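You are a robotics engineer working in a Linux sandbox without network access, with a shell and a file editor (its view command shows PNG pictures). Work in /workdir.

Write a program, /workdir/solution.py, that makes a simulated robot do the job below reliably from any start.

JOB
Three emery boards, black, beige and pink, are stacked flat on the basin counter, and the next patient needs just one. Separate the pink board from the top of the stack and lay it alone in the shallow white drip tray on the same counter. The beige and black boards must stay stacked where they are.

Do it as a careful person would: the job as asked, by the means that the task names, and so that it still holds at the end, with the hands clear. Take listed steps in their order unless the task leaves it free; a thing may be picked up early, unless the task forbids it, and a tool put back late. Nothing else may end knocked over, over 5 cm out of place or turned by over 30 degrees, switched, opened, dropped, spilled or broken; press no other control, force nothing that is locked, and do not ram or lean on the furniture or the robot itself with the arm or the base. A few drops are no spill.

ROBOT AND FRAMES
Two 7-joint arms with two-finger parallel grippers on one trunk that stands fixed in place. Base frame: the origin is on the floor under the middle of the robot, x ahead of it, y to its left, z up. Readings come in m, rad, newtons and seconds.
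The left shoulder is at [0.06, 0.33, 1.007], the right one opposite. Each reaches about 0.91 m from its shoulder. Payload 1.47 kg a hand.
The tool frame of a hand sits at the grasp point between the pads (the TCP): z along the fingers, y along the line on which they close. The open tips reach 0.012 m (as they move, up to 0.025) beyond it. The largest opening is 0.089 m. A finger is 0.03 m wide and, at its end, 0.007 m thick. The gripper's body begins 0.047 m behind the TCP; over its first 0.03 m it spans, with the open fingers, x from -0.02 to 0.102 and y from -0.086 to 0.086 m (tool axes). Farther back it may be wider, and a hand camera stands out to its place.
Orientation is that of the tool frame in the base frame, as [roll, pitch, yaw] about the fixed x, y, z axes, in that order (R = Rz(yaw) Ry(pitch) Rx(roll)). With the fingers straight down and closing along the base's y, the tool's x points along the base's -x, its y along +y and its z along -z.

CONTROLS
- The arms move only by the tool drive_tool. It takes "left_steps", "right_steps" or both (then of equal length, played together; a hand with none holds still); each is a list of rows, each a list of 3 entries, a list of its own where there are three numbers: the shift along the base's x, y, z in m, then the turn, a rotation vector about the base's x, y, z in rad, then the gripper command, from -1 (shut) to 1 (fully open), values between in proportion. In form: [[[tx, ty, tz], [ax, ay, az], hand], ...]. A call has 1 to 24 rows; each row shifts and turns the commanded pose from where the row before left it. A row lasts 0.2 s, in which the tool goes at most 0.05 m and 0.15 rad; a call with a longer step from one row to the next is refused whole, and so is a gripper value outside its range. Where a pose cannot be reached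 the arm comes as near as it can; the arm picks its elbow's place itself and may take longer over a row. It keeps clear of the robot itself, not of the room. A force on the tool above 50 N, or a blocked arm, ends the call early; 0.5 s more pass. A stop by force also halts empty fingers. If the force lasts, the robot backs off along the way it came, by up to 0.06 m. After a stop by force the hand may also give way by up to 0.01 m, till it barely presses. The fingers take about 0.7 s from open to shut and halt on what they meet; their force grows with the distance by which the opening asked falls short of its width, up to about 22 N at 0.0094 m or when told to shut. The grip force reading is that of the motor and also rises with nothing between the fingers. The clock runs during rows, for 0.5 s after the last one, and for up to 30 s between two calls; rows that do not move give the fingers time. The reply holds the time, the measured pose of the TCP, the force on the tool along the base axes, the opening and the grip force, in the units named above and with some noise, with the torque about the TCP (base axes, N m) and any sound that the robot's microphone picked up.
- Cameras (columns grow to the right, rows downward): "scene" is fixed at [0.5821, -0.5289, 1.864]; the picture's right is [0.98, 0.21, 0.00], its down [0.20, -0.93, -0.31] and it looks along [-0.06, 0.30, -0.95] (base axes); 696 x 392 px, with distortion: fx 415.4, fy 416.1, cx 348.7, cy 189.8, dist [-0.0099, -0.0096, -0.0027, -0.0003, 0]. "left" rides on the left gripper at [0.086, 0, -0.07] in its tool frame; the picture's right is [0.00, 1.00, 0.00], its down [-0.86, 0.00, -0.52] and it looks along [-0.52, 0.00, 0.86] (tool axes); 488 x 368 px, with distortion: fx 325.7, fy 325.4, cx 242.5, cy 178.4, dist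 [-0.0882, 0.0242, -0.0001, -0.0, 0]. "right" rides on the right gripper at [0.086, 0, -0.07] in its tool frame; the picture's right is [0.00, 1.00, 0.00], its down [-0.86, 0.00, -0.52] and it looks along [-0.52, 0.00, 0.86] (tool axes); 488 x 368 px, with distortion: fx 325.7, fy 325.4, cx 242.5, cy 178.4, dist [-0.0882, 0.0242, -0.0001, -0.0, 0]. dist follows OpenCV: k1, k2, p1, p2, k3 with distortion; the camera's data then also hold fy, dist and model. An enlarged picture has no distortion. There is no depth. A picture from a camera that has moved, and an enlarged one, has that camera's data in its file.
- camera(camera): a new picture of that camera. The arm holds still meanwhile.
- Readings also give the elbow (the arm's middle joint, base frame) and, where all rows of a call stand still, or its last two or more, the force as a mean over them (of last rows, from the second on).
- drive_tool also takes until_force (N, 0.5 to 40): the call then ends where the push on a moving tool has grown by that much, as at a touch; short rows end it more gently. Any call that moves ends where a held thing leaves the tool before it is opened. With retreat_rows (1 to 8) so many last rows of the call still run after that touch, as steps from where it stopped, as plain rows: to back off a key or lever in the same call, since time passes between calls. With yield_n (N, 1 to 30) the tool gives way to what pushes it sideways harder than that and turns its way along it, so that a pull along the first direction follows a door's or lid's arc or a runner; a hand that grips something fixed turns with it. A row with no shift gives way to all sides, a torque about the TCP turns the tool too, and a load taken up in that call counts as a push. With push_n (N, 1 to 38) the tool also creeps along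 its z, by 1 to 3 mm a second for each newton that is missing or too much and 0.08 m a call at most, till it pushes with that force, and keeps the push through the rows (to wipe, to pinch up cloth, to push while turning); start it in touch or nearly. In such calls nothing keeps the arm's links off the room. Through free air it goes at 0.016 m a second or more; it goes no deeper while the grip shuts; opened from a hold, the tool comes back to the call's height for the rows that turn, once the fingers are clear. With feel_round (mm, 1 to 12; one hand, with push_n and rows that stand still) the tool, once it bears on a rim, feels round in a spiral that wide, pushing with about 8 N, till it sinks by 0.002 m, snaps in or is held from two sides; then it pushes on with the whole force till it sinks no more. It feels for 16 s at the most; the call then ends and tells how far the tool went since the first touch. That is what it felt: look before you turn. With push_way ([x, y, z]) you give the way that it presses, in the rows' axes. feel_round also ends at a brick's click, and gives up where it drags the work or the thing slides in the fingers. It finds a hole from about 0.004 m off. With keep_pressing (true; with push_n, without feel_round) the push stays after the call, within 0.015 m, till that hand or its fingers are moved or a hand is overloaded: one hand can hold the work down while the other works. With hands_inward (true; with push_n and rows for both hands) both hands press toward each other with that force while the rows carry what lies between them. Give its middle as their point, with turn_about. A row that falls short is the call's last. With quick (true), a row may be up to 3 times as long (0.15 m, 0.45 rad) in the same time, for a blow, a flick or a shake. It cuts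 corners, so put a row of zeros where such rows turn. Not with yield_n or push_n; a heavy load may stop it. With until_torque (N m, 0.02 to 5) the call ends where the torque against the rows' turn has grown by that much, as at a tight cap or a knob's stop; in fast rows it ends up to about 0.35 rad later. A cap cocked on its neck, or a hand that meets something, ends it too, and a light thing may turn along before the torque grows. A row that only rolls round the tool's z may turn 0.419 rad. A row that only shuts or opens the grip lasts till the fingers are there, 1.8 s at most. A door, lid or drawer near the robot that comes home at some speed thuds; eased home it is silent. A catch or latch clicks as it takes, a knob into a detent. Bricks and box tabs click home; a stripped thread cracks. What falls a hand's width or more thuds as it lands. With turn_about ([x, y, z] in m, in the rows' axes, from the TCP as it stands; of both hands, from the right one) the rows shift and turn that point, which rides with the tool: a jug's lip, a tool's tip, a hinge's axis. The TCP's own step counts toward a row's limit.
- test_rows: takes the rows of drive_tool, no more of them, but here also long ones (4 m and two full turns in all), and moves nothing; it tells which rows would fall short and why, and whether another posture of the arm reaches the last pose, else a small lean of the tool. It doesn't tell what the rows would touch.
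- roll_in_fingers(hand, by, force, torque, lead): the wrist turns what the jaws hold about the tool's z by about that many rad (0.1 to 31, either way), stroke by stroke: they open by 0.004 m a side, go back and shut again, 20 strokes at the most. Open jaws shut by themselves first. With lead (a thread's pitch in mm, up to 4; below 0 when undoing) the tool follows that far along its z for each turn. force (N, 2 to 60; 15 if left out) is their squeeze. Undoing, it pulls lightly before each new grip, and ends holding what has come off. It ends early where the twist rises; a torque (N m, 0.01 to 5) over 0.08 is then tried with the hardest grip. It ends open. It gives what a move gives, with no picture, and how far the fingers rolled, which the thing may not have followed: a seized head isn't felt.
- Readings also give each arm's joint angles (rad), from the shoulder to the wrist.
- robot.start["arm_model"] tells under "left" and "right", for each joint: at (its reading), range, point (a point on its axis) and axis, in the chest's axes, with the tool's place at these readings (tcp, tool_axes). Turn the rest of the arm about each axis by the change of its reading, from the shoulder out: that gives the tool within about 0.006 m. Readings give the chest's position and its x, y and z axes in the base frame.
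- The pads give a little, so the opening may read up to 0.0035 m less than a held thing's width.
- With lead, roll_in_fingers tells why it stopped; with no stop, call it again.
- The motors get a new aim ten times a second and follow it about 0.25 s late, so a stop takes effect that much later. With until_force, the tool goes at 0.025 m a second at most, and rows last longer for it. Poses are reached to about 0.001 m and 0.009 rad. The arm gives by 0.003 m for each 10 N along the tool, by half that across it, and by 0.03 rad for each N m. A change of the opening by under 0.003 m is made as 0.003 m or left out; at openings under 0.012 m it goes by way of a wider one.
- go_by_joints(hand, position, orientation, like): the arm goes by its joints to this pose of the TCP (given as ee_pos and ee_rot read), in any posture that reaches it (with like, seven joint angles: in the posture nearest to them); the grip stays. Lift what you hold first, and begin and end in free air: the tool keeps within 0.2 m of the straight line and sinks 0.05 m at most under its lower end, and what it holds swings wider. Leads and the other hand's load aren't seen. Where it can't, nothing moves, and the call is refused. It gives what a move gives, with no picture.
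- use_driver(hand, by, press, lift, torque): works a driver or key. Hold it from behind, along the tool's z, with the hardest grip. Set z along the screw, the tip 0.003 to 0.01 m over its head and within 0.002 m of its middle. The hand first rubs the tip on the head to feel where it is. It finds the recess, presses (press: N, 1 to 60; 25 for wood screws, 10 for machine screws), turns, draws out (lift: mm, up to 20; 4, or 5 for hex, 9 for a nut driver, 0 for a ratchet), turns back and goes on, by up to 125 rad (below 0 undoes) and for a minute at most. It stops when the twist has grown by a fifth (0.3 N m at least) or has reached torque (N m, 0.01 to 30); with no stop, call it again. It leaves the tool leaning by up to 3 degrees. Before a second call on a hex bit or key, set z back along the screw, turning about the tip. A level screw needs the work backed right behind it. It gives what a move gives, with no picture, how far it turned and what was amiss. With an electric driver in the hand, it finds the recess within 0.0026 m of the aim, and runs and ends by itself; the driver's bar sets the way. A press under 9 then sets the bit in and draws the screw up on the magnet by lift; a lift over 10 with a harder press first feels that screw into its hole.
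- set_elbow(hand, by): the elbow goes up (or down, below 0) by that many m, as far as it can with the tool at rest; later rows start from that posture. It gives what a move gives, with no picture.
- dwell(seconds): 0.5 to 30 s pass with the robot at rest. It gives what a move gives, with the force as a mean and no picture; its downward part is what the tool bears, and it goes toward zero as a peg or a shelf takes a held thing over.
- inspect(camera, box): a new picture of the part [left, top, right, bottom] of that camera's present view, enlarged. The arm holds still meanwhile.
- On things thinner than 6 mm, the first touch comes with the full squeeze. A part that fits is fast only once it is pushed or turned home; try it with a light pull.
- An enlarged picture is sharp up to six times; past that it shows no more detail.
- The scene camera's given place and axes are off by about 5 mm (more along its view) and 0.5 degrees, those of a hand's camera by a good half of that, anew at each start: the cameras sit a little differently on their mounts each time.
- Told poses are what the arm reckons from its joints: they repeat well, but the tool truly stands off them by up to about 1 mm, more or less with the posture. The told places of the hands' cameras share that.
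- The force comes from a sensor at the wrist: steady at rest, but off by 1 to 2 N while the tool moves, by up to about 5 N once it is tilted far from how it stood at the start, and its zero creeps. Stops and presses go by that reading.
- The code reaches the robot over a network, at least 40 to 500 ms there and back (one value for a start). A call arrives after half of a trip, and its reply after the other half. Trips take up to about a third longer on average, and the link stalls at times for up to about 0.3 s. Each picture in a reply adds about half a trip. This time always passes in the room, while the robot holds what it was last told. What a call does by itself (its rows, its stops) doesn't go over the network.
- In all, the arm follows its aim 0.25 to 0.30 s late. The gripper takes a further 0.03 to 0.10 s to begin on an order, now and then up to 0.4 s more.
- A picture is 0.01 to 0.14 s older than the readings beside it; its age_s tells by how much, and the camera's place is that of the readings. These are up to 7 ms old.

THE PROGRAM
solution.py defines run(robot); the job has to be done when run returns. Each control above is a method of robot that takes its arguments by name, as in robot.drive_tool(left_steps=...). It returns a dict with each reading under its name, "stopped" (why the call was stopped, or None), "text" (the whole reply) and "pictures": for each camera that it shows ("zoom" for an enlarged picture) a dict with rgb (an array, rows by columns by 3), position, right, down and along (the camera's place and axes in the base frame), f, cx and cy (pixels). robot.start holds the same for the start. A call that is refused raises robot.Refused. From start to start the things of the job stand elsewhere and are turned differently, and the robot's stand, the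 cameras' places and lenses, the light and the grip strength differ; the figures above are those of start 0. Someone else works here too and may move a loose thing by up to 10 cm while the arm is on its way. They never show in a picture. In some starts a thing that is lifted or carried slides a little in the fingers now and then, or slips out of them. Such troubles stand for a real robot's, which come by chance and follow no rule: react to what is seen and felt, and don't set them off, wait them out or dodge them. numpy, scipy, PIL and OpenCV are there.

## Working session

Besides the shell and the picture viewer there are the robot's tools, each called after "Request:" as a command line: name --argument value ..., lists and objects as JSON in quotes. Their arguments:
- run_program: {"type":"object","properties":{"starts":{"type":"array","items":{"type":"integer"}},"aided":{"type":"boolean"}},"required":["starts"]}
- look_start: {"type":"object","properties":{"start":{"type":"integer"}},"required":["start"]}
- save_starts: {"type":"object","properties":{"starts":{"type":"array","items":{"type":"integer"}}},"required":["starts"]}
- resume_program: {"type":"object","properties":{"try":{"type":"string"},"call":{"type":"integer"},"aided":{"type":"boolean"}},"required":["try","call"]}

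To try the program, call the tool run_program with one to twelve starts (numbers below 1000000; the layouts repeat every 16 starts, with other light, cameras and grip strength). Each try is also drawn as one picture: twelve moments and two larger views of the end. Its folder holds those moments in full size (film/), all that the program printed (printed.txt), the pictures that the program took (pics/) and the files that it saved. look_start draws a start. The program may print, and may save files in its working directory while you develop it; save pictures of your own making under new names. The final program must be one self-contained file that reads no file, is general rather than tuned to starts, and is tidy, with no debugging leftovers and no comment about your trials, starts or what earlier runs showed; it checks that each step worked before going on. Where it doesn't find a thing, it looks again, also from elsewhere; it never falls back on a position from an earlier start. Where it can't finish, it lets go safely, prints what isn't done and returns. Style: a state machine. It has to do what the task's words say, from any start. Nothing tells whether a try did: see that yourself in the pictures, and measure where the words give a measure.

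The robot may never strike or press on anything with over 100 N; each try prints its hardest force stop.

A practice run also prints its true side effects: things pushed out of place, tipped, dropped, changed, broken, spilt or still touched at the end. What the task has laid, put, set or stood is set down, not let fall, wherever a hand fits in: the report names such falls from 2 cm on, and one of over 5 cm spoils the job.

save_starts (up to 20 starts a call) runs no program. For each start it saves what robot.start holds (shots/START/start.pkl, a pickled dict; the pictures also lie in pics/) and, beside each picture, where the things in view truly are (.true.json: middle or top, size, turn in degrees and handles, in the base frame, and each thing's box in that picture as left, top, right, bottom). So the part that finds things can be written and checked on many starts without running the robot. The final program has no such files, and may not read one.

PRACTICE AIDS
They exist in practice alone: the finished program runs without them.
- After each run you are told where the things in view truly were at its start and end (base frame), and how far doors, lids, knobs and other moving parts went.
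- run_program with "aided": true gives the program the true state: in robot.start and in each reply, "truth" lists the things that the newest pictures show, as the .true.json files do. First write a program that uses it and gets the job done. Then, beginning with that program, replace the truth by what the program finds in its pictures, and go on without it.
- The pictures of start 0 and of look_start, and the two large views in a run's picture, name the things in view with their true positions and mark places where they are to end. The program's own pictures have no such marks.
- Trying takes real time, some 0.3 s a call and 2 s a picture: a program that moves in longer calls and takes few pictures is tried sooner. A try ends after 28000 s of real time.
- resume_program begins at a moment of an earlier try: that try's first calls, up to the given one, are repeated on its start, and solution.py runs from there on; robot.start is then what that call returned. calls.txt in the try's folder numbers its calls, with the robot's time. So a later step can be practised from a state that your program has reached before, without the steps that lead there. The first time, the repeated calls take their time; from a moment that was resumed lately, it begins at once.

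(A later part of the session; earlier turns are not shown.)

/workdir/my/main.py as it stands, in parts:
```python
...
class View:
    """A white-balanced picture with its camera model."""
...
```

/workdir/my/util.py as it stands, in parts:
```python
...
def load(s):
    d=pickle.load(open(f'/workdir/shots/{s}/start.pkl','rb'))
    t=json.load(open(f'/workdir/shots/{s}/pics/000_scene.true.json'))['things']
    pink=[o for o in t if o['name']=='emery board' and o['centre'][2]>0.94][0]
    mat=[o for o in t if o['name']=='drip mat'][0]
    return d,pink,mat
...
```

Request:
run_program --starts '[13,2,6,15]' --aided true

```text
start 13: the program ran to its end; ended at 536 s after 299 calls; force stops 0; side effects: none; picture: runs/008_start13/film.png
truly, at the start (base frame, m): emery board middle [0.61, -0.11, 0.941], turned -90.0 degrees; drip mat top [0.686, -0.41, 0.934], turned 174.0 degrees; drip tray middle [0.686, -0.41, 0.934], turned 174.0 degrees; pot autoclave start button middle [0.665, 0.417, 0.97], slid to -0.0 (shut 0.0, open 0.003)
truly, at the end (base frame, m): emery board middle [0.615, -0.31, 0.94], turned -88.0 degrees; drip mat top [0.686, -0.41, 0.934], turned 174.0 degrees; drip tray middle [0.686, -0.41, 0.934], turned 174.0 degrees; pot autoclave start button middle [0.665, 0.417, 0.97], slid to -0.0 (shut 0.0, open 0.003)
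truly, parts that move: pot autoclave start button slides from 0 (shut) to 3 (open) mm: -0 at the start, -0 to -0 on the way, -0 at the end; cold tap turns from 0 (shut) to 120 (open) degrees: 0 at the start, 0 to 0 on the way, 0 at the end; towel dispenser cover turns from 0 (shut) to 92 (open) degrees: -0 at the start, -0 to -0 on the way, -0 at the end
give_up 532.1 [0.6159, -0.3137, 1.1033] [-179.8   -0.4  -88.3] F [0.1, -0.3, -0.3] o 0.032 0.2 el -0.3649 j7 1.71 
299 give_up 535.6 [0.4294, -0.4667, 1.1738] [ 179.9    0.2 -179.9] F [-0.1, 0.2, 0.0] o 0.032 0.0 el -0.2959 j7 2.688 
Not done: the pink board was not seen to lie in the drip tray.
.

start 2: the program ran to its end; ended at 62 s after 53 calls; force stops 0; side effects: none; picture: runs/008_start2/film.png
truly, at the start (base frame, m): emery board middle [0.61, -0.16, 0.941], turned -90.0 degrees; drip mat top [0.723, -0.429, 0.934], turned -1.0 degrees; emery board middle [0.61, -0.13, 0.932], turned -90.0 degrees; emery board middle [0.61, -0.145, 0.937], turned -90.0 degrees; air pump power switch middle [0.753, 0.159, 0.992], turned to -10.0 degrees (shut -10.0, open 10.0); air pump middle [0.75, 0.2, 0.966], turned -98.0 degrees
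truly, at the end (base frame, m): emery board middle [0.61, -0.16, 0.941], turned -90.0 degrees; drip mat top [0.723, -0.429, 0.934], turned -1.0 degrees; pot autoclave start button middle [0.665, 0.367, 0.97], slid to -0.0 (shut 0.0, open 0.003); air pump power switch middle [0.753, 0.159, 0.992], turned to -10.0 degrees (shut -10.0, open 10.0); air pump middle [0.75, 0.2, 0.966], turned -98.0 degrees; emery board middle [0.61, -0.145, 0.937], turned -90.0 degrees
truly, parts that move: air pump power switch turns from -10 (shut) to 10 (open) degrees: -10 at the start, -10 to -10 on the way, -10 at the end; pot autoclave start button slides from 0 (shut) to 3 (open) mm: -0 at the start, -0 to -0 on the way, -0 at the end
2 give_up 60.7 [0.3, -0.2621, 1.2254] [-179.8    0.  -177.7] F [0.0, -0.1, 0.0] o 0.0888 0.0 el -0.4432 j7 -2.621 
53 give_up 61.5 [0.2897, -0.2642, 1.2253] [-179.8    0.   179.9] F [-0.3, 0.1, -0.1] o 0.0888 0.2 el -0.446 j7 -2.573 
Not done: the pink board was not seen to lie in the drip tray.
.

start 6: the program ran to its end; ended at 194 s after 118 calls; force stops 0; side effects: none; picture: runs/008_start6/film.png
truly, at the start (base frame, m): emery board middle [0.56, -0.11, 0.941], turned -90.0 degrees; drip mat top [0.654, -0.372, 0.934], turned -11.0 degrees; emery board middle [0.56, -0.08, 0.932], turned -90.0 degrees; emery board middle [0.56, -0.095, 0.937], turned -90.0 degrees; drip tray middle [0.654, -0.372, 0.934], turned -11.0 degrees; air pump power switch middle [0.703, 0.209, 0.992], turned to -10.0 degrees (shut -10.0, open 10.0); air pump middle [0.7, 0.25, 0.966], turned -98.0 degrees
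truly, at the end (base frame, m): emery board middle [0.65, -0.373, 0.936], turned -175.0 degrees; drip mat top [0.654, -0.372, 0.934], turned -11.0 degrees; pot autoclave start button middle [0.615, 0.417, 0.97], slid to -0.0 (shut 0.0, open 0.003); air pump power switch middle [0.703, 0.209, 0.992], turned to -10.0 degrees (shut -10.0, open 10.0); drip tray middle [0.654, -0.372, 0.934], turned -11.0 degrees; emery board middle [0.561, -0.095, 0.937], turned -90.0 degrees; air pump middle [0.7, 0.25, 0.966], turned -98.0 degrees; emery board middle [0.56, -0.08, 0.932], turned -90.0 degrees; pot autoclave latch middle [0.757, 0.348, 1.272], turned to 0.0 degrees (shut 0.0, open 90.0)
truly, parts that move: air pump power switch turns from -10 (shut) to 10 (open) degrees: -10 at the start, -10 to -10 on the way, -10 at the end; pot autoclave start button slides from 0 (shut) to 3 (open) mm: -0 at the start, -0 to -0 on the way, -0 at the end; pot autoclave latch turns from 0 (shut) to 90 (open) degrees: 0 at the start, 0 to 0 on the way, 0 at the end; cold tap turns from 0 (shut) to 120 (open) degrees: 0 at the start, 0 to 0 on the way, 0 at the end; hot tap turns from 0 (shut) to 120 (open) degrees: 0 at the start, 0 to 0 on the way, 0 at the end; towel dispenser cover turns from 0 (shut) to 92 (open) degrees: -0 at the start, -0 to -0 on the way, -0 at the end
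349896744052657 0.0014041254898855041 0.2115344820368209
      cover 0.2115344820368209
118 check_stack 193.9 [0.3751, -0.3209, 1.1965] [ 179.7    0.1 -179.8] F [-0.1, -0.1, -0.2] o 0.0889 0.0 el -0.2919 j7 3.044 
Done: the pink board lies alone in the drip tray, the other two are still stacked.
.

start 15: the program ran to its end; ended at 86 s after 66 calls; force stops 0; side effects: none; picture: runs/008_start15/film.png
truly, at the start (base frame, m): emery board middle [0.66, -0.11, 0.941], turned -90.0 degrees; drip mat top [0.728, -0.415, 0.934], turned 176.0 degrees
truly, at the end (base frame, m): emery board middle [0.72, -0.412, 0.936], turned -175.0 degrees; drip mat top [0.728, -0.415, 0.934], turned 176.0 degrees; drip tray middle [0.728, -0.415, 0.934], turned 176.0 degrees; cotton jar lid middle [0.96, -0.312, 1.06], turned -90.0 degrees; cotton jar middle [0.96, -0.312, 1.001], turned -90.0 degrees; emery board middle [0.66, -0.095, 0.937], turned -90.0 degrees; emery board middle [0.66, -0.08, 0.932], turned -90.0 degrees; cold tap middle [1.0, -0.21, 0.966], turned to 0.0 degrees (shut 0.0, open 120.0); towel dispenser cover middle [0.988, -0.348, 1.403], turned to -0.0 degrees (shut 0.0, open 92.0)
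truly, parts that move: cold tap turns from 0 (shut) to 120 (open) degrees: 0 at the start, 0 to 0 on the way, 0 at the end; air pump power switch turns from -10 (shut) to 10 (open) degrees: -10 at the start, -10 to -10 on the way, -10 at the end; towel dispenser cover turns from 0 (shut) to 92 (open) degrees: -0 at the start, -0 to -0 on the way, -0 at the end
 [-178.7    3.5 -175. ] F [0.0, 0.5, 0.0] o 0.0324 0.0 el -0.3543 j7 2.772 
66 give_up 85.6 [0.7011, -0.4093, 1.1024] [-178.7    3.7 -175. ] F [0.1, 0.2, -0.1] o 0.0324 0.0 el -0.3551 j7 2.775 
give_up: the hand fell short of its aim
Not done: the pink board was not seen to lie in the drip tray.
.
```

```bash
cd /workdir/runs; echo 13; head -95 008_start13/printed.txt | cut -c1-210; grep -E '^[a-z_]+:' 008_start13/printed.txt; echo 2; head -8 008_start2/printed.txt| cut -c1-250
```

```text
13
1 survey PIC scene [('emer', [0.61, -0.11, 0.941], -90.0, 0), ('drip', [0.686, -0.41, 0.934], 174.0, 0)]
      find_board F([ 0.6147 -0.1187  0.9345] y-90.5 p0.8)
2 approach 4.7 [0.6142, -0.1725, 1.1141] [180.    0.1 -90.6] F [0.1, 0.0, 0.0] o 0.0888 0.1 el -0.2159 j7 1.595 
3 approach PIC right [('emer', [0.61, -0.11, 0.941], -90.0, 0), ('emer', [0.61, -0.095, 0.937], -90.0, 0), ('emer', [0.61, -0.08, 0.932], -90.0, 0), ('drip', [0.686, -0.41, 0.934], 174.0, 0)]
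      find_board F([ 0.613 -0.116  0.949] y-90.0 p-1.4)
4 approach 6.8 [0.6131, -0.1463, 1.0487] [179.9   0.  -90.1] F [0.0, 0.2, 0.0] o 0.0888 0.1 el -0.1988 j7 1.611 
5 approach PIC right [('emer', [0.61, -0.11, 0.941], -90.0, 0), ('emer', [0.61, -0.095, 0.937], -90.0, 0), ('emer', [0.61, -0.08, 0.932], -90.0, 0), ('drip', [0.686, -0.41, 0.934], 174.0, 0)]
      find_board F([ 0.6127 -0.1147  0.9476] y-90.0 p-1.0)
6 line_up 9.9 [0.6139, -0.1458, 1.0489] [179.9   0.  -89.7] F [0.0, 0.0, 0.1] o 0.032 0.1 el -0.1991 j7 1.604 
7 line_up 11.8 [0.6122, -0.1238, 0.9925] [-179.9   -1.   -90.3] F [0.0, -0.1, 0.0] o 0.032 0.0 el -0.1819 j7 1.635 
8 line_up PIC right [('emer', [0.61, -0.11, 0.941], -90.0, 0), ('emer', [0.61, -0.095, 0.937], -90.0, 0), ('emer', [0.61, -0.08, 0.932], -90.0, 0), ('drip', [0.686, -0.41, 0.934], 174.0, 0)]
      jaw_offset -0.0016000000000000111
      track_board F([ 0.6104 -0.1136  0.946 ] y-90.0 p0.1)
      cover 0.024421565251083768
9 feel_height 13.9 [0.6122, -0.1237, 0.9926] [-179.9   -1.   -90.2] F [0.1, -0.1, 0.1] o 0.012 0.1 el -0.1819 j7 1.635 
10 feel_height 15.4 [0.6106, -0.113, 0.9827] [-179.8   -0.1  -89.8] F [0.0, -0.1, 0.0] o 0.012 0.0 el -0.179 j7 1.632 
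11 feel_height 19.2 [0.6107, -0.1127, 0.9686] [-179.8   -0.1  -89.7] F [-0.2, 0.0, 0.6] o 0.012 0.2 el -0.176 j7 1.621 stopped in row 15 (right hand): the force on the tool changed by as much as was asked; the 
12 feel_height 20.7 [0.6107, -0.1132, 0.9744] [-179.8   -0.1  -89.7] F [0.2, -0.2, 0.1] o 0.012 0.1 el -0.1769 j7 1.623 
13 pinch 22.4 [0.6107, -0.1133, 0.9745] [179.9   0.3 -89.7] F [-0.1, -0.1, 0.0] o 0.032 0.0 el -0.1771 j7 1.62 
14 pinch PIC right [('emer', [0.611, -0.11, 0.941], -90.0, 0), ('emer', [0.61, -0.095, 0.937], -90.0, 0), ('emer', [0.61, -0.08, 0.932], -90.0, 0), ('drip', [0.686, -0.41, 0.934], 174.0, 0)]
      track_board F([ 0.6108 -0.1134  0.9463] y-89.9 p-0.3)
15 pinch 23.9 [0.6108, -0.1137, 0.9719] [179.9  -0.5 -89.9] F [-0.1, 0.0, 0.2] o 0.032 0.1 el -0.175 j7 1.627 
16 pinch 25.8 [0.6102, -0.1129, 0.9649] [-179.9   -0.3  -90. ] F [-0.4, -0.2, -0.2] o 0.032 0.0 el -0.1739 j7 1.623 
17 pinch 27.6 [0.6104, -0.1131, 0.9655] [-179.7   -0.2  -90. ] F [-0.2, -0.2, 0.0] o 0.02 17.5 el -0.1741 j7 1.623 
18 lift 29.3 [0.6107, -0.1128, 0.9723] [-179.7   -0.2  -90. ] F [0.0, -0.1, 0.1] o 0.02 18.1 el -0.175 j7 1.625 
19 lift PIC right [('emer', [0.611, -0.11, 0.948], -90.0, 0), ('emer', [0.61, -0.095, 0.937], -90.0, 0), ('emer', [0.61, -0.08, 0.932], -90.0, 0), ('drip', [0.686, -0.41, 0.934], 174.0, 0)]
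      track_board None
lift: the pink board is not where it should be
20 recover 31.3 [0.6107, -0.1128, 0.9722] [-179.7   -0.2  -90. ] F [-0.1, 0.0, -0.1] o 0.02 17.8 el -0.175 j7 1.625 
21 recover 33.9 [0.6108, -0.1126, 0.9653] [-179.7   -0.2  -90. ] F [0.2, 0.0, 1.4] o 0.02 17.7 el -0.1731 j7 1.62 stopped in row 9 (right hand): the force on the tool changed by as much as was asked; the comman
22 recover 35.6 [0.6107, -0.1127, 0.9651] [-179.7   -0.2  -90. ] F [0.0, 0.0, 0.1] o 0.0324 0.1 el -0.1731 j7 1.62 
23 recover 38.0 [0.6106, -0.1122, 1.1047] [-179.7   -0.2  -89.9] F [-0.2, 0.0, 0.1] o 0.032 0.1 el -0.199 j7 1.686 
24 recover 41.5 [0.4307, -0.4677, 1.1742] [179.9   0.1 179.7] F [-0.1, 0.0, 0.0] o 0.032 0.1 el -0.2491 j7 2.515 
25 survey PIC scene [('emer', [0.611, -0.11, 0.941], -90.0, 0), ('drip', [0.686, -0.41, 0.934], 174.0, 0)]
      find_board F([ 0.6102 -0.1148  0.9386] y-90.6 p1.0)
tray F([ 0.6822 -0.4168  0.9384] y174.0 p0.0) 0.9516821770973847
      room_in_tray -0.3003700902615333
26 approach 48.3 [0.6094, -0.1692, 1.1175] [-179.9   -0.4  -90.4] F [0.2, -0.1, 0.0] o 0.0888 0.2 el -0.3532 j7 2.168 
27 approach PIC right [('emer', [0.611, -0.11, 0.941], -90.0, 0), ('emer', [0.61, -0.095, 0.937], -90.0, 0), ('emer', [0.61, -0.08, 0.932], -90.0, 0), ('drip', [0.686, -0.41, 0.934], 174.0, 0)]
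      find_board F([ 0.6123 -0.1137  0.9444] y-89.9 p0.4)
28 approach 50.3 [0.6123, -0.1429, 1.0446] [179.9   0.  -90. ] F [0.0, 0.0, 0.2] o 0.0888 0.1 el -0.3679 j7 2.243 
29 approach PIC right [('emer', [0.611, -0.11, 0.941], -90.0, 0), ('emer', [0.61, -0.095, 0.937], -90.0, 0), ('emer', [0.61, -0.08, 0.932], -90.0, 0), ('drip', [0.686, -0.41, 0.934], 174.0, 0)]
      find_board F([ 0.6118 -0.114   0.9468] y-90.0 p-0.3)
30 line_up 52.6 [0.6125, -0.1431, 1.045] [180.   0. -90.] F [0.0, 0.0, 0.1] o 0.032 0.1 el -0.369 j7 2.241 
31 line_up 54.2 [0.6115, -0.1236, 0.9921] [179.9   0.  -90. ] F [0.0, -0.1, 0.2] o 0.032 0.0 el -0.3728 j7 2.306 
32 line_up PIC right [('emer', [0.611, -0.11, 0.941], -90.0, 0), ('emer', [0.61, -0.095, 0.937], -90.0, 0), ('emer', [0.61, -0.08, 0.932], -90.0, 0), ('drip', [0.686, -0.41, 0.934], 174.0, 0)]
      jaw_offset -0.0018000000000000108
      track_board F([ 0.6113 -0.1139  0.9458] y-90.0 p-0.2)
      cover 0.025683495359506064
33 feel_height 56.6 [0.6116, -0.1236, 0.9911] [180.   0. -90.] F [-0.1, 0.0, 0.2] o 0.012 0.0 el -0.3728 j7 2.306 
34 feel_height 58.1 [0.6117, -0.1139, 0.983] [179.9   0.  -90. ] F [-0.2, -0.2, -0.1] o 0.012 0.0 el -0.3689 j7 2.321 
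35 feel_height 62.0 [0.6114, -0.114, 0.9684] [179.9   0.1 -90. ] F [-0.3, 0.1, 1.3] o 0.012 0.3 el -0.3712 j7 2.328 stopped in row 16 (right hand): the force on the tool changed by as much as was asked; the com
36 feel_height 63.5 [0.6112, -0.1141, 0.9745] [180.   0. -90.] F [-0.2, 0.1, 0.1] o 0.012 0.0 el -0.37 j7 2.323 
37 pinch 65.4 [0.6114, -0.1141, 0.9745] [179.6  -0.2 -90. ] F [0.0, 0.0, 0.1] o 0.032 0.0 el -0.3681 j7 2.321 
38 pinch PIC right [('emer', [0.611, -0.11, 0.941], -90.0, 0), ('emer', [0.611, -0.095, 0.937], -90.0, 0), ('emer', [0.61, -0.08, 0.932], -90.0, 0), ('drip', [0.686, -0.41, 0.934], 174.0, 0)]
      track_board F([ 0.6112 -0.1138  0.9462] y-90.0 p-0.4)
39 pinch 66.9 [0.6112, -0.1142, 0.9725] [-179.7   -0.4  -90. ] F [-0.2, -0.1, 0.1] o 0.032 0.0 el -0.369 j7 2.328 
40 pinch 69.0 [0.6109, -0.1136, 0.9642] [-179.8   -0.4  -90. ] F [0.0, 0.0, 0.0] o 0.032 0.0 el -0.37 j7 2.332 
41 pinch 70.8 [0.6112, -0.1135, 0.9644] [-179.8   -0.4  -90. ] F [-0.1, -0.1, 0.1] o 0.02 18.2 el -0.37 j7 2.332 
42 lift 72.7 [0.6108, -0.1129, 0.9726] [-179.8   -0.4  -90. ] F [0.1, 0.1, 0.0] o 0.02 18.5 el -0.3677 j7 2.327 
43 lift PIC right [('emer', [0.611, -0.111, 0.949], -90.0, 0), ('emer', [0.611, -0.095, 0.937], -90.0, 0), ('emer', [0.61, -0.08, 0.932], -90.0, 0), ('drip', [0.686, -0.41, 0.934], 174.0, 0)]
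      track_board None
lift: the pink board is not where it should be
44 recover 74.7 [0.6109, -0.1131, 0.9725] [-179.8   -0.4  -90. ] F [0.1, 0.1, -0.1] o 0.02 18.1 el -0.3677 j7 2.327 
45 recover 77.4 [0.6113, -0.1128, 0.9643] [-179.8   -0.3  -90. ] F [-0.1, 0.1, 1.2] o 0.02 18.1 el -0.3688 j7 2.328 stopped in row 10 (right hand): the force on the tool changed by as much as was asked; the com
46 recover 79.1 [0.6112, -0.113, 0.9641] [-179.8   -0.4  -90. ] F [-0.1, 0.0, 0.1] o 0.0324 0.1 el -0.369 j7 2.328 
47 recover 81.4 [0.6111, -0.1132, 1.1032] [179.9  -0.5 -89.9] F [0.0, -0.2, -0.2] o 0.032 0.0 el -0.3199 j7 2.229 
48 recover 84.8 [0.4303, -0.4665, 1.1742] [-179.9    0.1 -179.9] F [-0.1, 0.4, 0.0] o 0.032 0.1 el -0.2589 j7 2.555 
49 survey PIC scene [('emer', [0.611, -0.11, 0.941], -90.0, 0), ('drip', [0.686, -0.41, 0.934], 174.0, 0)]
      find_board F([ 0.6105 -0.1155  0.9386] y-90.6 p1.2)
tray F([ 0.6825 -0.4175  0.9384] y174.0 p0.0) 0.9238084454392571
      room_in_tray -0.30036385366258966
50 approach 91.1 [0.611, -0.1692, 1.1192] [-180.    -0.3  -90.6] F [-0.1, -0.8, 0.2] o 0.0888 0.0 el -0.3491 j7 2.159 
51 approach PIC right [('emer', [0.611, -0.11, 0.941], -90.0, 0), ('emer', [0.611, -0.095, 0.937], -90.0, 0), ('emer', [0.61, -0.08, 0.932], -90.0, 0), ('drip', [0.686, -0.41, 0.934], 174.0, 0)]
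      find_board F([ 0.6121 -0.1151  0.9466] y-89.9 p-0.6)
52 approach 93.8 [0.6124, -0.1455, 1.0459] [-179.8    0.3  -89.9] F [-0.3, -0.2, 0.0] o 0.0888 0.0 el -0.3691 j7 2.229 
53 approach PIC right [('emer', [0.611, -0.11, 0.941], -90.0, 0), ('emer', [0.611, -0.095, 0.937], -90.0, 0), ('emer', [0.61, -0.08, 0.932], -90.0, 0), ('drip', [0.686, -0.41, 0.934], 174.0, 0)]
      find_board F([ 0.612  -0.115   0.9469] y-90.0 p-0.5)
54 line_up 96.2 [0.6116, -0.1456, 1.0461] [-179.9    0.3  -89.9] F [-0.1, -0.1, 0.0] o 0.0316 0.1 el -0.3689 j7 2.227 
55 line_up 98.7 [0.6116, -0.1238, 0.9925] [179.9  -0.4 -89.9] F [-0.1, -0.1, 0.0] o 0.0316 0.1 el -0.3669 j7 2.285 
56 line_up PIC right [('emer', [0.611, -0.11, 0.941], -90.0, 0), ('emer', [0.611, -0.095, 0.937], -90.0, 0), ('emer', [0.61, -0.08, 0.932], -90.0, 0), ('drip', [0.686, -0.41, 0.934], 174.0, 0)]
      jaw_offset -0.0016000000000000111
      track_board F([ 0.6116 -0.1142  0.946 ] y-90.0 p-0.0)
      cover 0.026767924565110752
57 feel_height 100.8 [0.6116, -0.1239, 0.9925] [179.9  -0.4 -89.9] F [-0.1, -0.1, 0.0] o 0.0116 0.0 el -0.3669 j7 2.285 
58 feel_height 102.3 [0.6122, -0.1147, 0.9827] [179.9  -0.4 -89.9] F [0.0, 0.0, 0.2] o 0.0116 0.0 el -0.365 j7 2.311 
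59 feel_height 106.2 [0.6119, -0.1138, 0.9688] [179.9  -0.4 -89.9] F [0.1, 0.2, 0.9] o 0.0116 0.0 el -0.367 j7 2.318 stopped in row 15 (right hand): the force on the tool changed by as much as was asked; the co
60 feel_height 107.7 [0.6121, -0.1139, 0.9741] [179.9  -0.4 -89.9] F [0.2, 0.0, -0.1] o 0.0116 0.0 el -0.366 j7 2.313 
61 pinch 109.3 [0.6119, -0.114, 0.9742] [180.   -0.3 -90.1] F [-0.1, -0.1, -0.1] o 0.0316 0.1 el -0.3659 j7 2.316 
62 pinch PIC right [('emer', [0.611, -0.11, 0.941], -90.0, 0), ('emer', [0.611, -0.095, 0.937], -90.0, 0), ('emer', [0.61, -0.08, 0.932], -90.0, 0), ('drip', [0.686, -0.41, 0.934], 174.0, 0)]
      track_board F([ 0.6115 -0.1138  0.9461] y-90.0 p-0.2)
63 pinch 110.9 [0.6119, -0.1143, 0.973] [180.   -0.3 -90.1] F [-0.1, -0.1, 0.0] o 0.0316 0.1 el -0.366 j7 2.316 
64 pinch 112.9 [0.6109, -0.1131, 0.9655] [180.   -0.3 -90.1] F [-0.1, -0.1, 0.0] o 0.0316 0.0 el -0.367 j7 2.323 
65 pinch 114.0 [0.6117, -0.1141, 0.9644] [179.8   0.1 -90.1] F [-0.1, -0.2, 0.0] o 0.0316 0.1 el -0.3681 j7 2.316 
66 pinch 115.1 [0.6113, -0.1142, 0.9653] [-179.6    0.   -90.1] F [-0.1, -0.2, 0.0] o 0.0316 0.0 el -0.3691 j7 2.321 
lift: the pink board is not where it should be
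lift: the pink board is not where it should be
lift: the pink board is not where it should be
lift: the pink board is not where it should be
lift: the pink board is not where it should be
lift: the pink board is not where it should be
lift: the pink board is not where it should be
lift: the pink board is not where it should be
lift: the pink board is not where it should be
lift: the pink board is not where it should be
lift: the pink board is not where it should be
draw_off: stopped in row 20 (right hand): the arm was blocked (forearm on something outside); the commanded pose is now the measured one
2
1 make_room 2.4 [0.2898, -0.2636, 1.2257] [-180.    -0.1 -180. ] F [-0.2, 0.1, -0.2] o 0.0888 0.0 el -0.4371 j7 -2.609 
2 survey PIC scene [('emer', [0.61, -0.16, 0.941], -90.0, 0), ('emer', [0.61, -0.145, 0.937], -90.0, 0)]
      find_board F([ 0.6145 -0.156   0.9438] y-90.4 p-0.9)
3 approach 4.4 [0.4198, -0.2455, 1.1872] [ 179.8   -0.1 -144.3] F [0.1, 0.3, 0.3] o 0.0888 0.0 el -0.4629 j7 -3.077 stopped in row 7 (right hand): the arm was blocked; the commanded pose is now the measured one
approach: stopped in row 7 (right hand): the arm was blocked; the commanded pose is now the measured one
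4 recover 5.7 [0.4196, -0.2456, 1.1873] [ 179.8    0.  -144.4] F [0.1, 0.2, -0.3] o 0.0888 0.0 el -0.464 j7 -3.075 
5 recover 6.9 [0.4196, -0.2456, 1.1873] [ 179.8    0.  -144.4] F [0.2, -0.1, -0.3] o 0.0888 0.1 el -0.464 j7 -3.075 
6 recover 7.9 [0.4194, -0.2459, 1.2252] [ 179.7    0.  -144.4] F [0.1, 0.1, -0.3] o 0.0888 0.0 el -0.4529 j7 -3.06 
```

```bash
cd /workdir/runs; echo 6; grep -E -B3 '^[a-z_]+:' 008_start6/printed.txt | cut -c1-250; grep 'survey PIC' 008_start6/printed.txt | cut -c1-100; echo 15; grep -A14 -m1 'carry' 008_start15/printed.txt| cut -c1-250
```

```text
6
21 draw_off PIC scene [('emer', [0.559, -0.11, 0.949], -90.0, 0), ('emer', [0.56, -0.095, 0.937], -90.0, 0), ('emer', [0.56, -0.08, 0.932], -90.0, 0), ('drip', [0.654, -0.372, 0.934], -11.0, 0)]
tray F([ 0.649  -0.373   0.9381] y168.0 p0.0) 1.0304509618227793
22 draw_off 32.0 [0.559, -0.1467, 0.9716] [-179.7    0.   -89.7] F [-0.1, 0.1, -0.3] o 0.011 0.1 el -0.364 j7 2.171 stopped in row 4 (right hand): the held thing left the tool; the commanded pose is now the measured 
draw_off: stopped in row 4 (right hand): the held thing left the tool; the commanded pose is now the measured one
--
48 draw_off PIC right [('emer', [0.564, -0.335, 0.949], -90.0, 0), ('drip', [0.654, -0.372, 0.934], -11.0, 0), ('emer', [0.561, -0.095, 0.937], -90.0, 0), ('emer', [0.56, -0.08, 0.932], -90.0, 0)]
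      track_board F([ 0.5637 -0.3339  0.9497] y-89.8 p-0.6)
49 carry 77.5 [0.5726, -0.335, 0.9752] [-179.3   -0.7  -99.6] F [0.0, 0.1, 0.0] o 0.0201 16.6 el -0.373 j7 1.876 stopped in row 4 (right hand): the arm was blocked (forearm on something outside); the commanded pos
carry: stopped in row 4 (right hand): the arm was blocked (forearm on something outside); the commanded pose is now the measured one
--
74 draw_off PIC scene [('emer', [0.573, -0.336, 0.948], -100.0, 2), ('drip', [0.654, -0.372, 0.934], -11.0, 0), ('emer', [0.561, -0.095, 0.937], -90.0, 0), ('emer', [0.56, -0.08, 0.932], -90.0, 0)]
tray F([ 0.6494 -0.3714  0.9381] y168.0 p0.0) 0.7245892113231491
75 carry 120.9 [0.6013, -0.3442, 0.9778] [-179.6    0.7 -127. ] F [0.0, 0.1, -0.2] o 0.0201 15.7 el -0.3798 j7 2.332 stopped in row 8 (right hand): the arm was blocked (forearm on something outside); the commanded pos
carry: stopped in row 8 (right hand): the arm was blocked (forearm on something outside); the commanded pose is now the measured one
--
77 recover 126.7 [0.6024, -0.3418, 0.9625] [-178.9    0.9 -126.6] F [-0.1, 0.3, 0.1] o 0.0201 16.6 el -0.3798 j7 2.337 stopped in row 19 (right hand): the force on the tool changed by as much as was asked; the commanded
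78 recover 128.2 [0.6013, -0.3412, 0.9623] [-179.3    1.  -126.8] F [-0.1, 0.2, 0.0] o 0.0323 0.0 el -0.3798 j7 2.337 
79 recover 129.2 [0.6012, -0.3435, 0.9678] [-179.4    1.  -127.1] F [-0.2, 0.1, 0.0] o 0.0323 0.0 el -0.3789 j7 2.337 stopped in row 2 (right hand): the arm was blocked; the commanded pose is now the measured one
recover: stopped in row 2 (right hand): the arm was blocked; the commanded pose is now the measured one
2 survey PIC scene [('emer', [0.56, -0.11, 0.941], -90.0, 0), ('drip', [0.654, -0.372, 0.934], -11.0
27 survey PIC scene [('emer', [0.561, -0.126, 0.941], -91.0, 0), ('drip', [0.654, -0.372, 0.934], -1
55 survey PIC scene [('emer', [0.573, -0.336, 0.939], -100.0, 2), ('drip', [0.654, -0.372, 0.934], -
84 survey PIC scene [('emer', [0.602, -0.342, 0.938], -127.0, 2), ('drip', [0.654, -0.372, 0.934], -
115 survey PIC scene [('emer', [0.65, -0.373, 0.936], -175.0, 0), ('drip', [0.654, -0.372, 0.934], -
15
24 carry 36.9 [0.7219, -0.4121, 0.9724] [-179.6    0.  -175. ] F [0.2, 0.2, 0.0] o 0.0199 15.1 el -0.2899 j7 2.618 
25 carry PIC right [('emer', [0.72, -0.412, 0.948], -175.0, 0), ('drip', [0.728, -0.415, 0.934], 176.0, 0), ('emer', [0.66, -0.095, 0.937], -90.0, 0), ('emer', [0.66, -0.08, 0.932], -90.0, 0)]
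      track_board F([ 0.722  -0.4112  0.9472] y-175.0 p-0.1)
26 carry PIC scene [('emer', [0.72, -0.412, 0.948], -175.0, 0), ('drip', [0.728, -0.415, 0.934], 176.0, 0), ('emer', [0.66, -0.095, 0.937], -90.0, 0), ('emer', [0.66, -0.08, 0.932], -90.0, 0)]
27 carry PIC right [('emer', [0.72, -0.412, 0.948], -175.0, 0), ('drip', [0.728, -0.415, 0.934], 176.0, 0), ('emer', [0.66, -0.095, 0.937], -90.0, 0), ('emer', [0.66, -0.08, 0.932], -90.0, 0)]
over tray F([ 0.7232 -0.4119  0.9376] y176.0 p0.0) 0.7173077140813924
28 lay 41.4 [0.722, -0.4117, 0.9604] [-179.6    0.1 -174.9] F [-0.1, 0.2, 0.4] o 0.0199 15.0 el -0.2831 j7 2.602 stopped in row 14 (right hand): the force on the tool changed by as much as was asked; the commanded
29 lay 42.9 [0.722, -0.4117, 0.9604] [-179.6    0.1 -174.9] F [-0.1, 0.1, 0.1] o 0.0324 0.0 el -0.2831 j7 2.602 
30 lay 44.5 [0.7206, -0.4121, 1.0309] [-179.6    0.2 -174.9] F [0.3, -0.1, 0.1] o 0.0324 0.0 el -0.356 j7 2.756 
lay: the hand fell short of its aim
31 recover 45.8 [0.7206, -0.4117, 1.031] [-179.6    0.2 -174.9] F [0.1, 0.0, 0.2] o 0.0324 0.0 el -0.356 j7 2.756 
32 recover 47.0 [0.7206, -0.4117, 1.031] [-179.6    0.2 -174.9] F [0.1, 0.1, 0.1] o 0.0324 0.1 el -0.356 j7 2.756 
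33 recover 47.9 [0.7185, -0.4118, 1.039] [-179.9    0.6 -174.9] F [0.0, 0.1, 0.0] o 0.0324 0.0 el -0.3531 j7 2.749 
recover: the hand fell short of its aim
34 recover 49.1 [0.7186, -0.4115, 1.0394] [-179.8    0.6 -174.9] F [0.1, 0.1, 0.1] o 0.0324 0.1 el -0.3531 j7 2.749 
```

View /workdir/runs/008_start15/film.png

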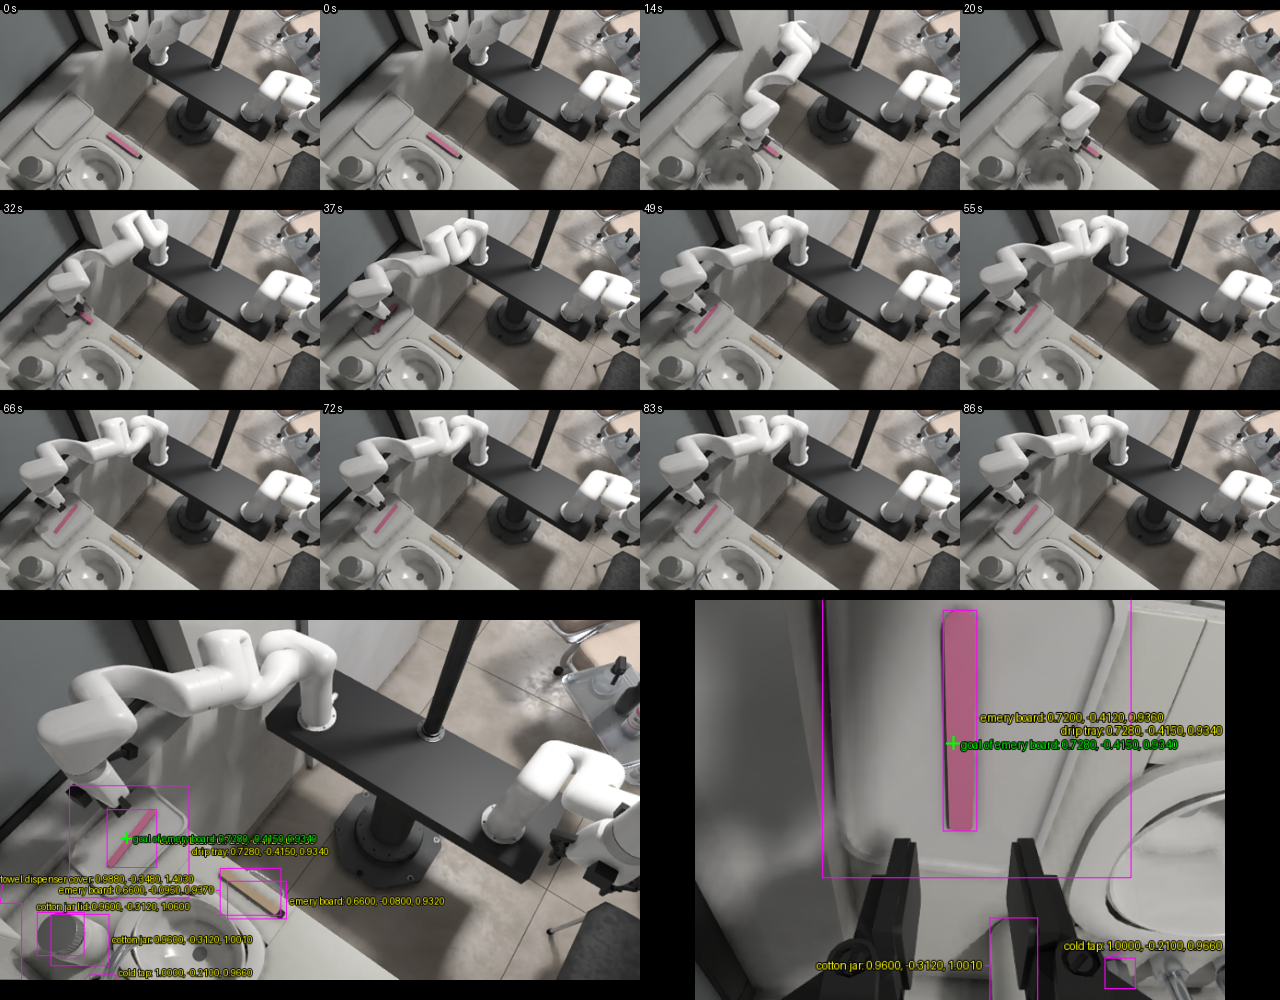

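```bash
cd /workdir/my; cat > t3.py <<'E'
import pickle
from main import *
from util import load
L=pickle.load(open('../runs/008_start13/log.pkl','rb'))
ims=[]
for st,cam,r,last in L[:6]:
    if cam=='right' and st in('pinch','lift'):
        v=View(r['pictures'][cam]);im=v.rgb[:,:,::-1].clip(0,255).astype(np.uint8).copy();ims+=[im,np.dstack([v.pink()*np.uint8(255)]*3)]
cv2.imwrite('sheet.png',cv2.resize(np.hstack(ims),None,fx=.75,fy=.75))
for s in range(16):
    d,pink,mat=load(s);print(s,d['right_joint angles'],d['right_elbow'],pink['centre'])
for s in (13,6,15):
  print(s)
  for st,cam,r,last in pickle.load(open(f'../runs/008_start{s}/log.pkl','rb'))[:11]:
    if cam=='right':print(st,last['right_ee_pos'],last['right_joint angles'],last['right_elbow'])
E
python3 t3.py
```

```text
0 [-1.218, -0.569, 0.588, 1.812, 0.312, 1.806, 2.513] [0.0458, -0.2061, 1.277] [0.56, -0.16, 0.941]
1 [-1.079, -0.515, 0.749, 1.829, 0.346, 1.698, 2.787] [0.039, -0.215, 1.2809] [0.66, -0.11, 0.941]
2 [0.785, -0.656, -0.241, 1.813, -0.159, 1.967, -2.609] [-0.029, -0.4371, 1.2701] [0.61, -0.16, 0.941]
3 [-1.189, -0.756, 0.586, 1.728, 0.438, 2.037, 2.613] [0.024, -0.1621, 1.25] [0.61, -0.11, 0.941]
4 [-1.22, -0.522, 0.588, 1.899, 0.283, 1.686, 2.48] [0.0498, -0.218, 1.283] [0.61, -0.16, 0.941]
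5 [-1.072, -0.887, 0.52, 2.075, 0.417, 1.866, 2.543] [-0.012, -0.144, 1.228] [0.66, -0.11, 0.941]
6 [-1.033, -0.628, 0.609, 1.775, 0.36, 1.885, 2.738] [0.0151, -0.1969, 1.269] [0.56, -0.11, 0.941]
7 [-1.243, -0.576, 0.649, 1.822, 0.344, 1.782, 2.541] [0.0501, -0.2019, 1.2748] [0.66, -0.16, 0.941]
8 [-1.065, -0.695, 0.485, 1.902, 0.321, 1.861, 2.557] [0.008, -0.1849, 1.2619] [0.56, -0.16, 0.941]
9 [-1.101, -0.536, 0.668, 1.902, 0.328, 1.672, 2.676] [0.037, -0.2128, 1.28] [0.56, -0.11, 0.941]
10 [-1.033, -0.782, 0.463, 2.112, 0.326, 1.745, 2.506] [-0.008, -0.169, 1.2479] [0.61, -0.16, 0.941]
11 [-1.189, -0.672, 0.562, 1.719, 0.372, 1.988, 2.567] [0.0309, -0.1829, 1.2639] [0.61, -0.16, 0.941]
12 [-1.089, -0.668, 0.396, 1.815, 0.26, 1.944, 2.466] [0.011, -0.193, 1.267] [0.61, -0.16, 0.941]
13 [-1.538, -0.414, 0.871, 1.665, 0.318, 1.744, 2.487] [0.0971, -0.2419, 1.2889] [0.61, -0.11, 0.941]
14 [-1.063, -0.883, 0.517, 2.065, 0.41, 1.866, 2.55] [-0.0131, -0.1449, 1.2279] [0.61, -0.11, 0.941]
15 [-1.1, -0.792, 0.572, 1.869, 0.428, 1.946, 2.63] [0.005, -0.1589, 1.244] [0.66, -0.11, 0.941]
13
approach [0.6142, -0.1725, 1.1141] [-2.264, -0.592, 2.096, 1.047, 0.513, 1.745, 1.595] [0.2128, -0.2159, 1.2351]
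approach [0.6131, -0.1463, 1.0487] [-2.126, -0.578, 2.1, 1.288, 0.492, 1.541, 1.611] [0.1951, -0.1988, 1.2381]
line_up [0.6122, -0.1238, 0.9925] [-2.061, -0.616, 2.121, 1.41, 0.504, 1.401, 1.635] [0.1899, -0.1819, 1.2299]
pinch [0.6107, -0.1133, 0.9745] [-2.047, -0.63, 2.126, 1.449, 0.543, 1.361, 1.62] [0.1889, -0.1771, 1.2281]
lift [0.6107, -0.1128, 0.9723] [-2.033, -0.635, 2.115, 1.456, 0.541, 1.351, 1.625] [0.187, -0.175, 1.2269]
approach [0.6094, -0.1692, 1.1175] [-0.368, 0.635, 1.182, 1.049, -0.602, 1.782, 2.168] [0.2552, -0.3532, 1.2311]
approach [0.6123, -0.1429, 1.0446] [-0.436, 0.663, 1.199, 1.288, -0.611, 1.578, 2.243] [0.2579, -0.3679, 1.226]
line_up [0.6115, -0.1236, 0.9921] [-0.438, 0.705, 1.189, 1.408, -0.649, 1.456, 2.306] [0.266, -0.3728, 1.2171]
pinch [0.6114, -0.1141, 0.9745] [-0.403, 0.721, 1.154, 1.421, -0.654, 1.426, 2.321] [0.271, -0.3681, 1.2129]
6
approach [0.5598, -0.1735, 1.1112] [-0.607, 0.36, 1.168, 1.391, -0.328, 1.606, 2.105] [0.1881, -0.36, 1.274]
approach [0.5563, -0.1393, 1.0417] [-0.599, 0.374, 1.176, 1.595, -0.354, 1.405, 2.176] [0.191, -0.361, 1.2721]
line_up [0.5573, -0.1189, 0.9877] [-0.517, 0.431, 1.115, 1.681, -0.408, 1.292, 2.238] [0.208, -0.3598, 1.2631]
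pinch [0.5589, -0.1091, 0.9738] [-0.471, 0.461, 1.082, 1.681, -0.421, 1.267, 2.265] [0.217, -0.3578, 1.2581]
lift [0.5589, -0.109, 0.9727] [-0.476, 0.447, 1.08, 1.7, -0.417, 1.243, 2.265] [0.2131, -0.357, 1.2611]
approach [0.5609, -0.1779, 1.1183] [-0.579, 0.346, 1.124, 1.367, -0.314, 1.621, 2.087] [0.187, -0.3563, 1.2752]
approach [0.5583, -0.1555, 1.0408] [-0.625, 0.337, 1.145, 1.616, -0.312, 1.388, 2.121] [0.1831, -0.3602, 1.2761]
line_up [0.5601, -0.1353, 0.9881] [-0.532, 0.394, 1.082, 1.698, -0.374, 1.278, 2.203] [0.2, -0.3592, 1.2681]
15
approach [0.6594, -0.1632, 1.1036] [-2.58, -0.824, 2.218, 0.588, 0.663, 1.894, 1.653] [0.2831, -0.2389, 1.183]
approach [0.6577, -0.1381, 1.0391] [-2.346, -0.759, 2.185, 0.986, 0.602, 1.642, 1.613] [0.2469, -0.2002, 1.1989]
line_up [0.6577, -0.1183, 0.9866] [-2.253, -0.791, 2.168, 1.131, 0.627, 1.51, 1.609] [0.238, -0.18, 1.1921]
pinch [0.6591, -0.1083, 0.9731] [-2.25, -0.812, 2.171, 1.136, 0.656, 1.491, 1.609] [0.2399, -0.176, 1.187]
lift [0.6591, -0.1084, 0.972] [-2.241, -0.819, 2.161, 1.14, 0.656, 1.489, 1.606] [0.239, -0.1738, 1.186]
draw_off [0.6596, -0.3716, 0.9714] [-2.501, -0.7, 2.086, 1.386, 0.602, 1.405, 1.154] [0.2549, -0.2421, 1.2141]
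carry [0.7219, -0.4121, 0.9724] [-2.808, -1.011, 1.998, 0.867, 0.878, 1.642, 2.618] [0.321, -0.2899, 1.1439]
carry [0.7219, -0.4121, 0.9724] [-2.808, -1.011, 1.998, 0.867, 0.878, 1.642, 2.618] [0.321, -0.2899, 1.1439]
```

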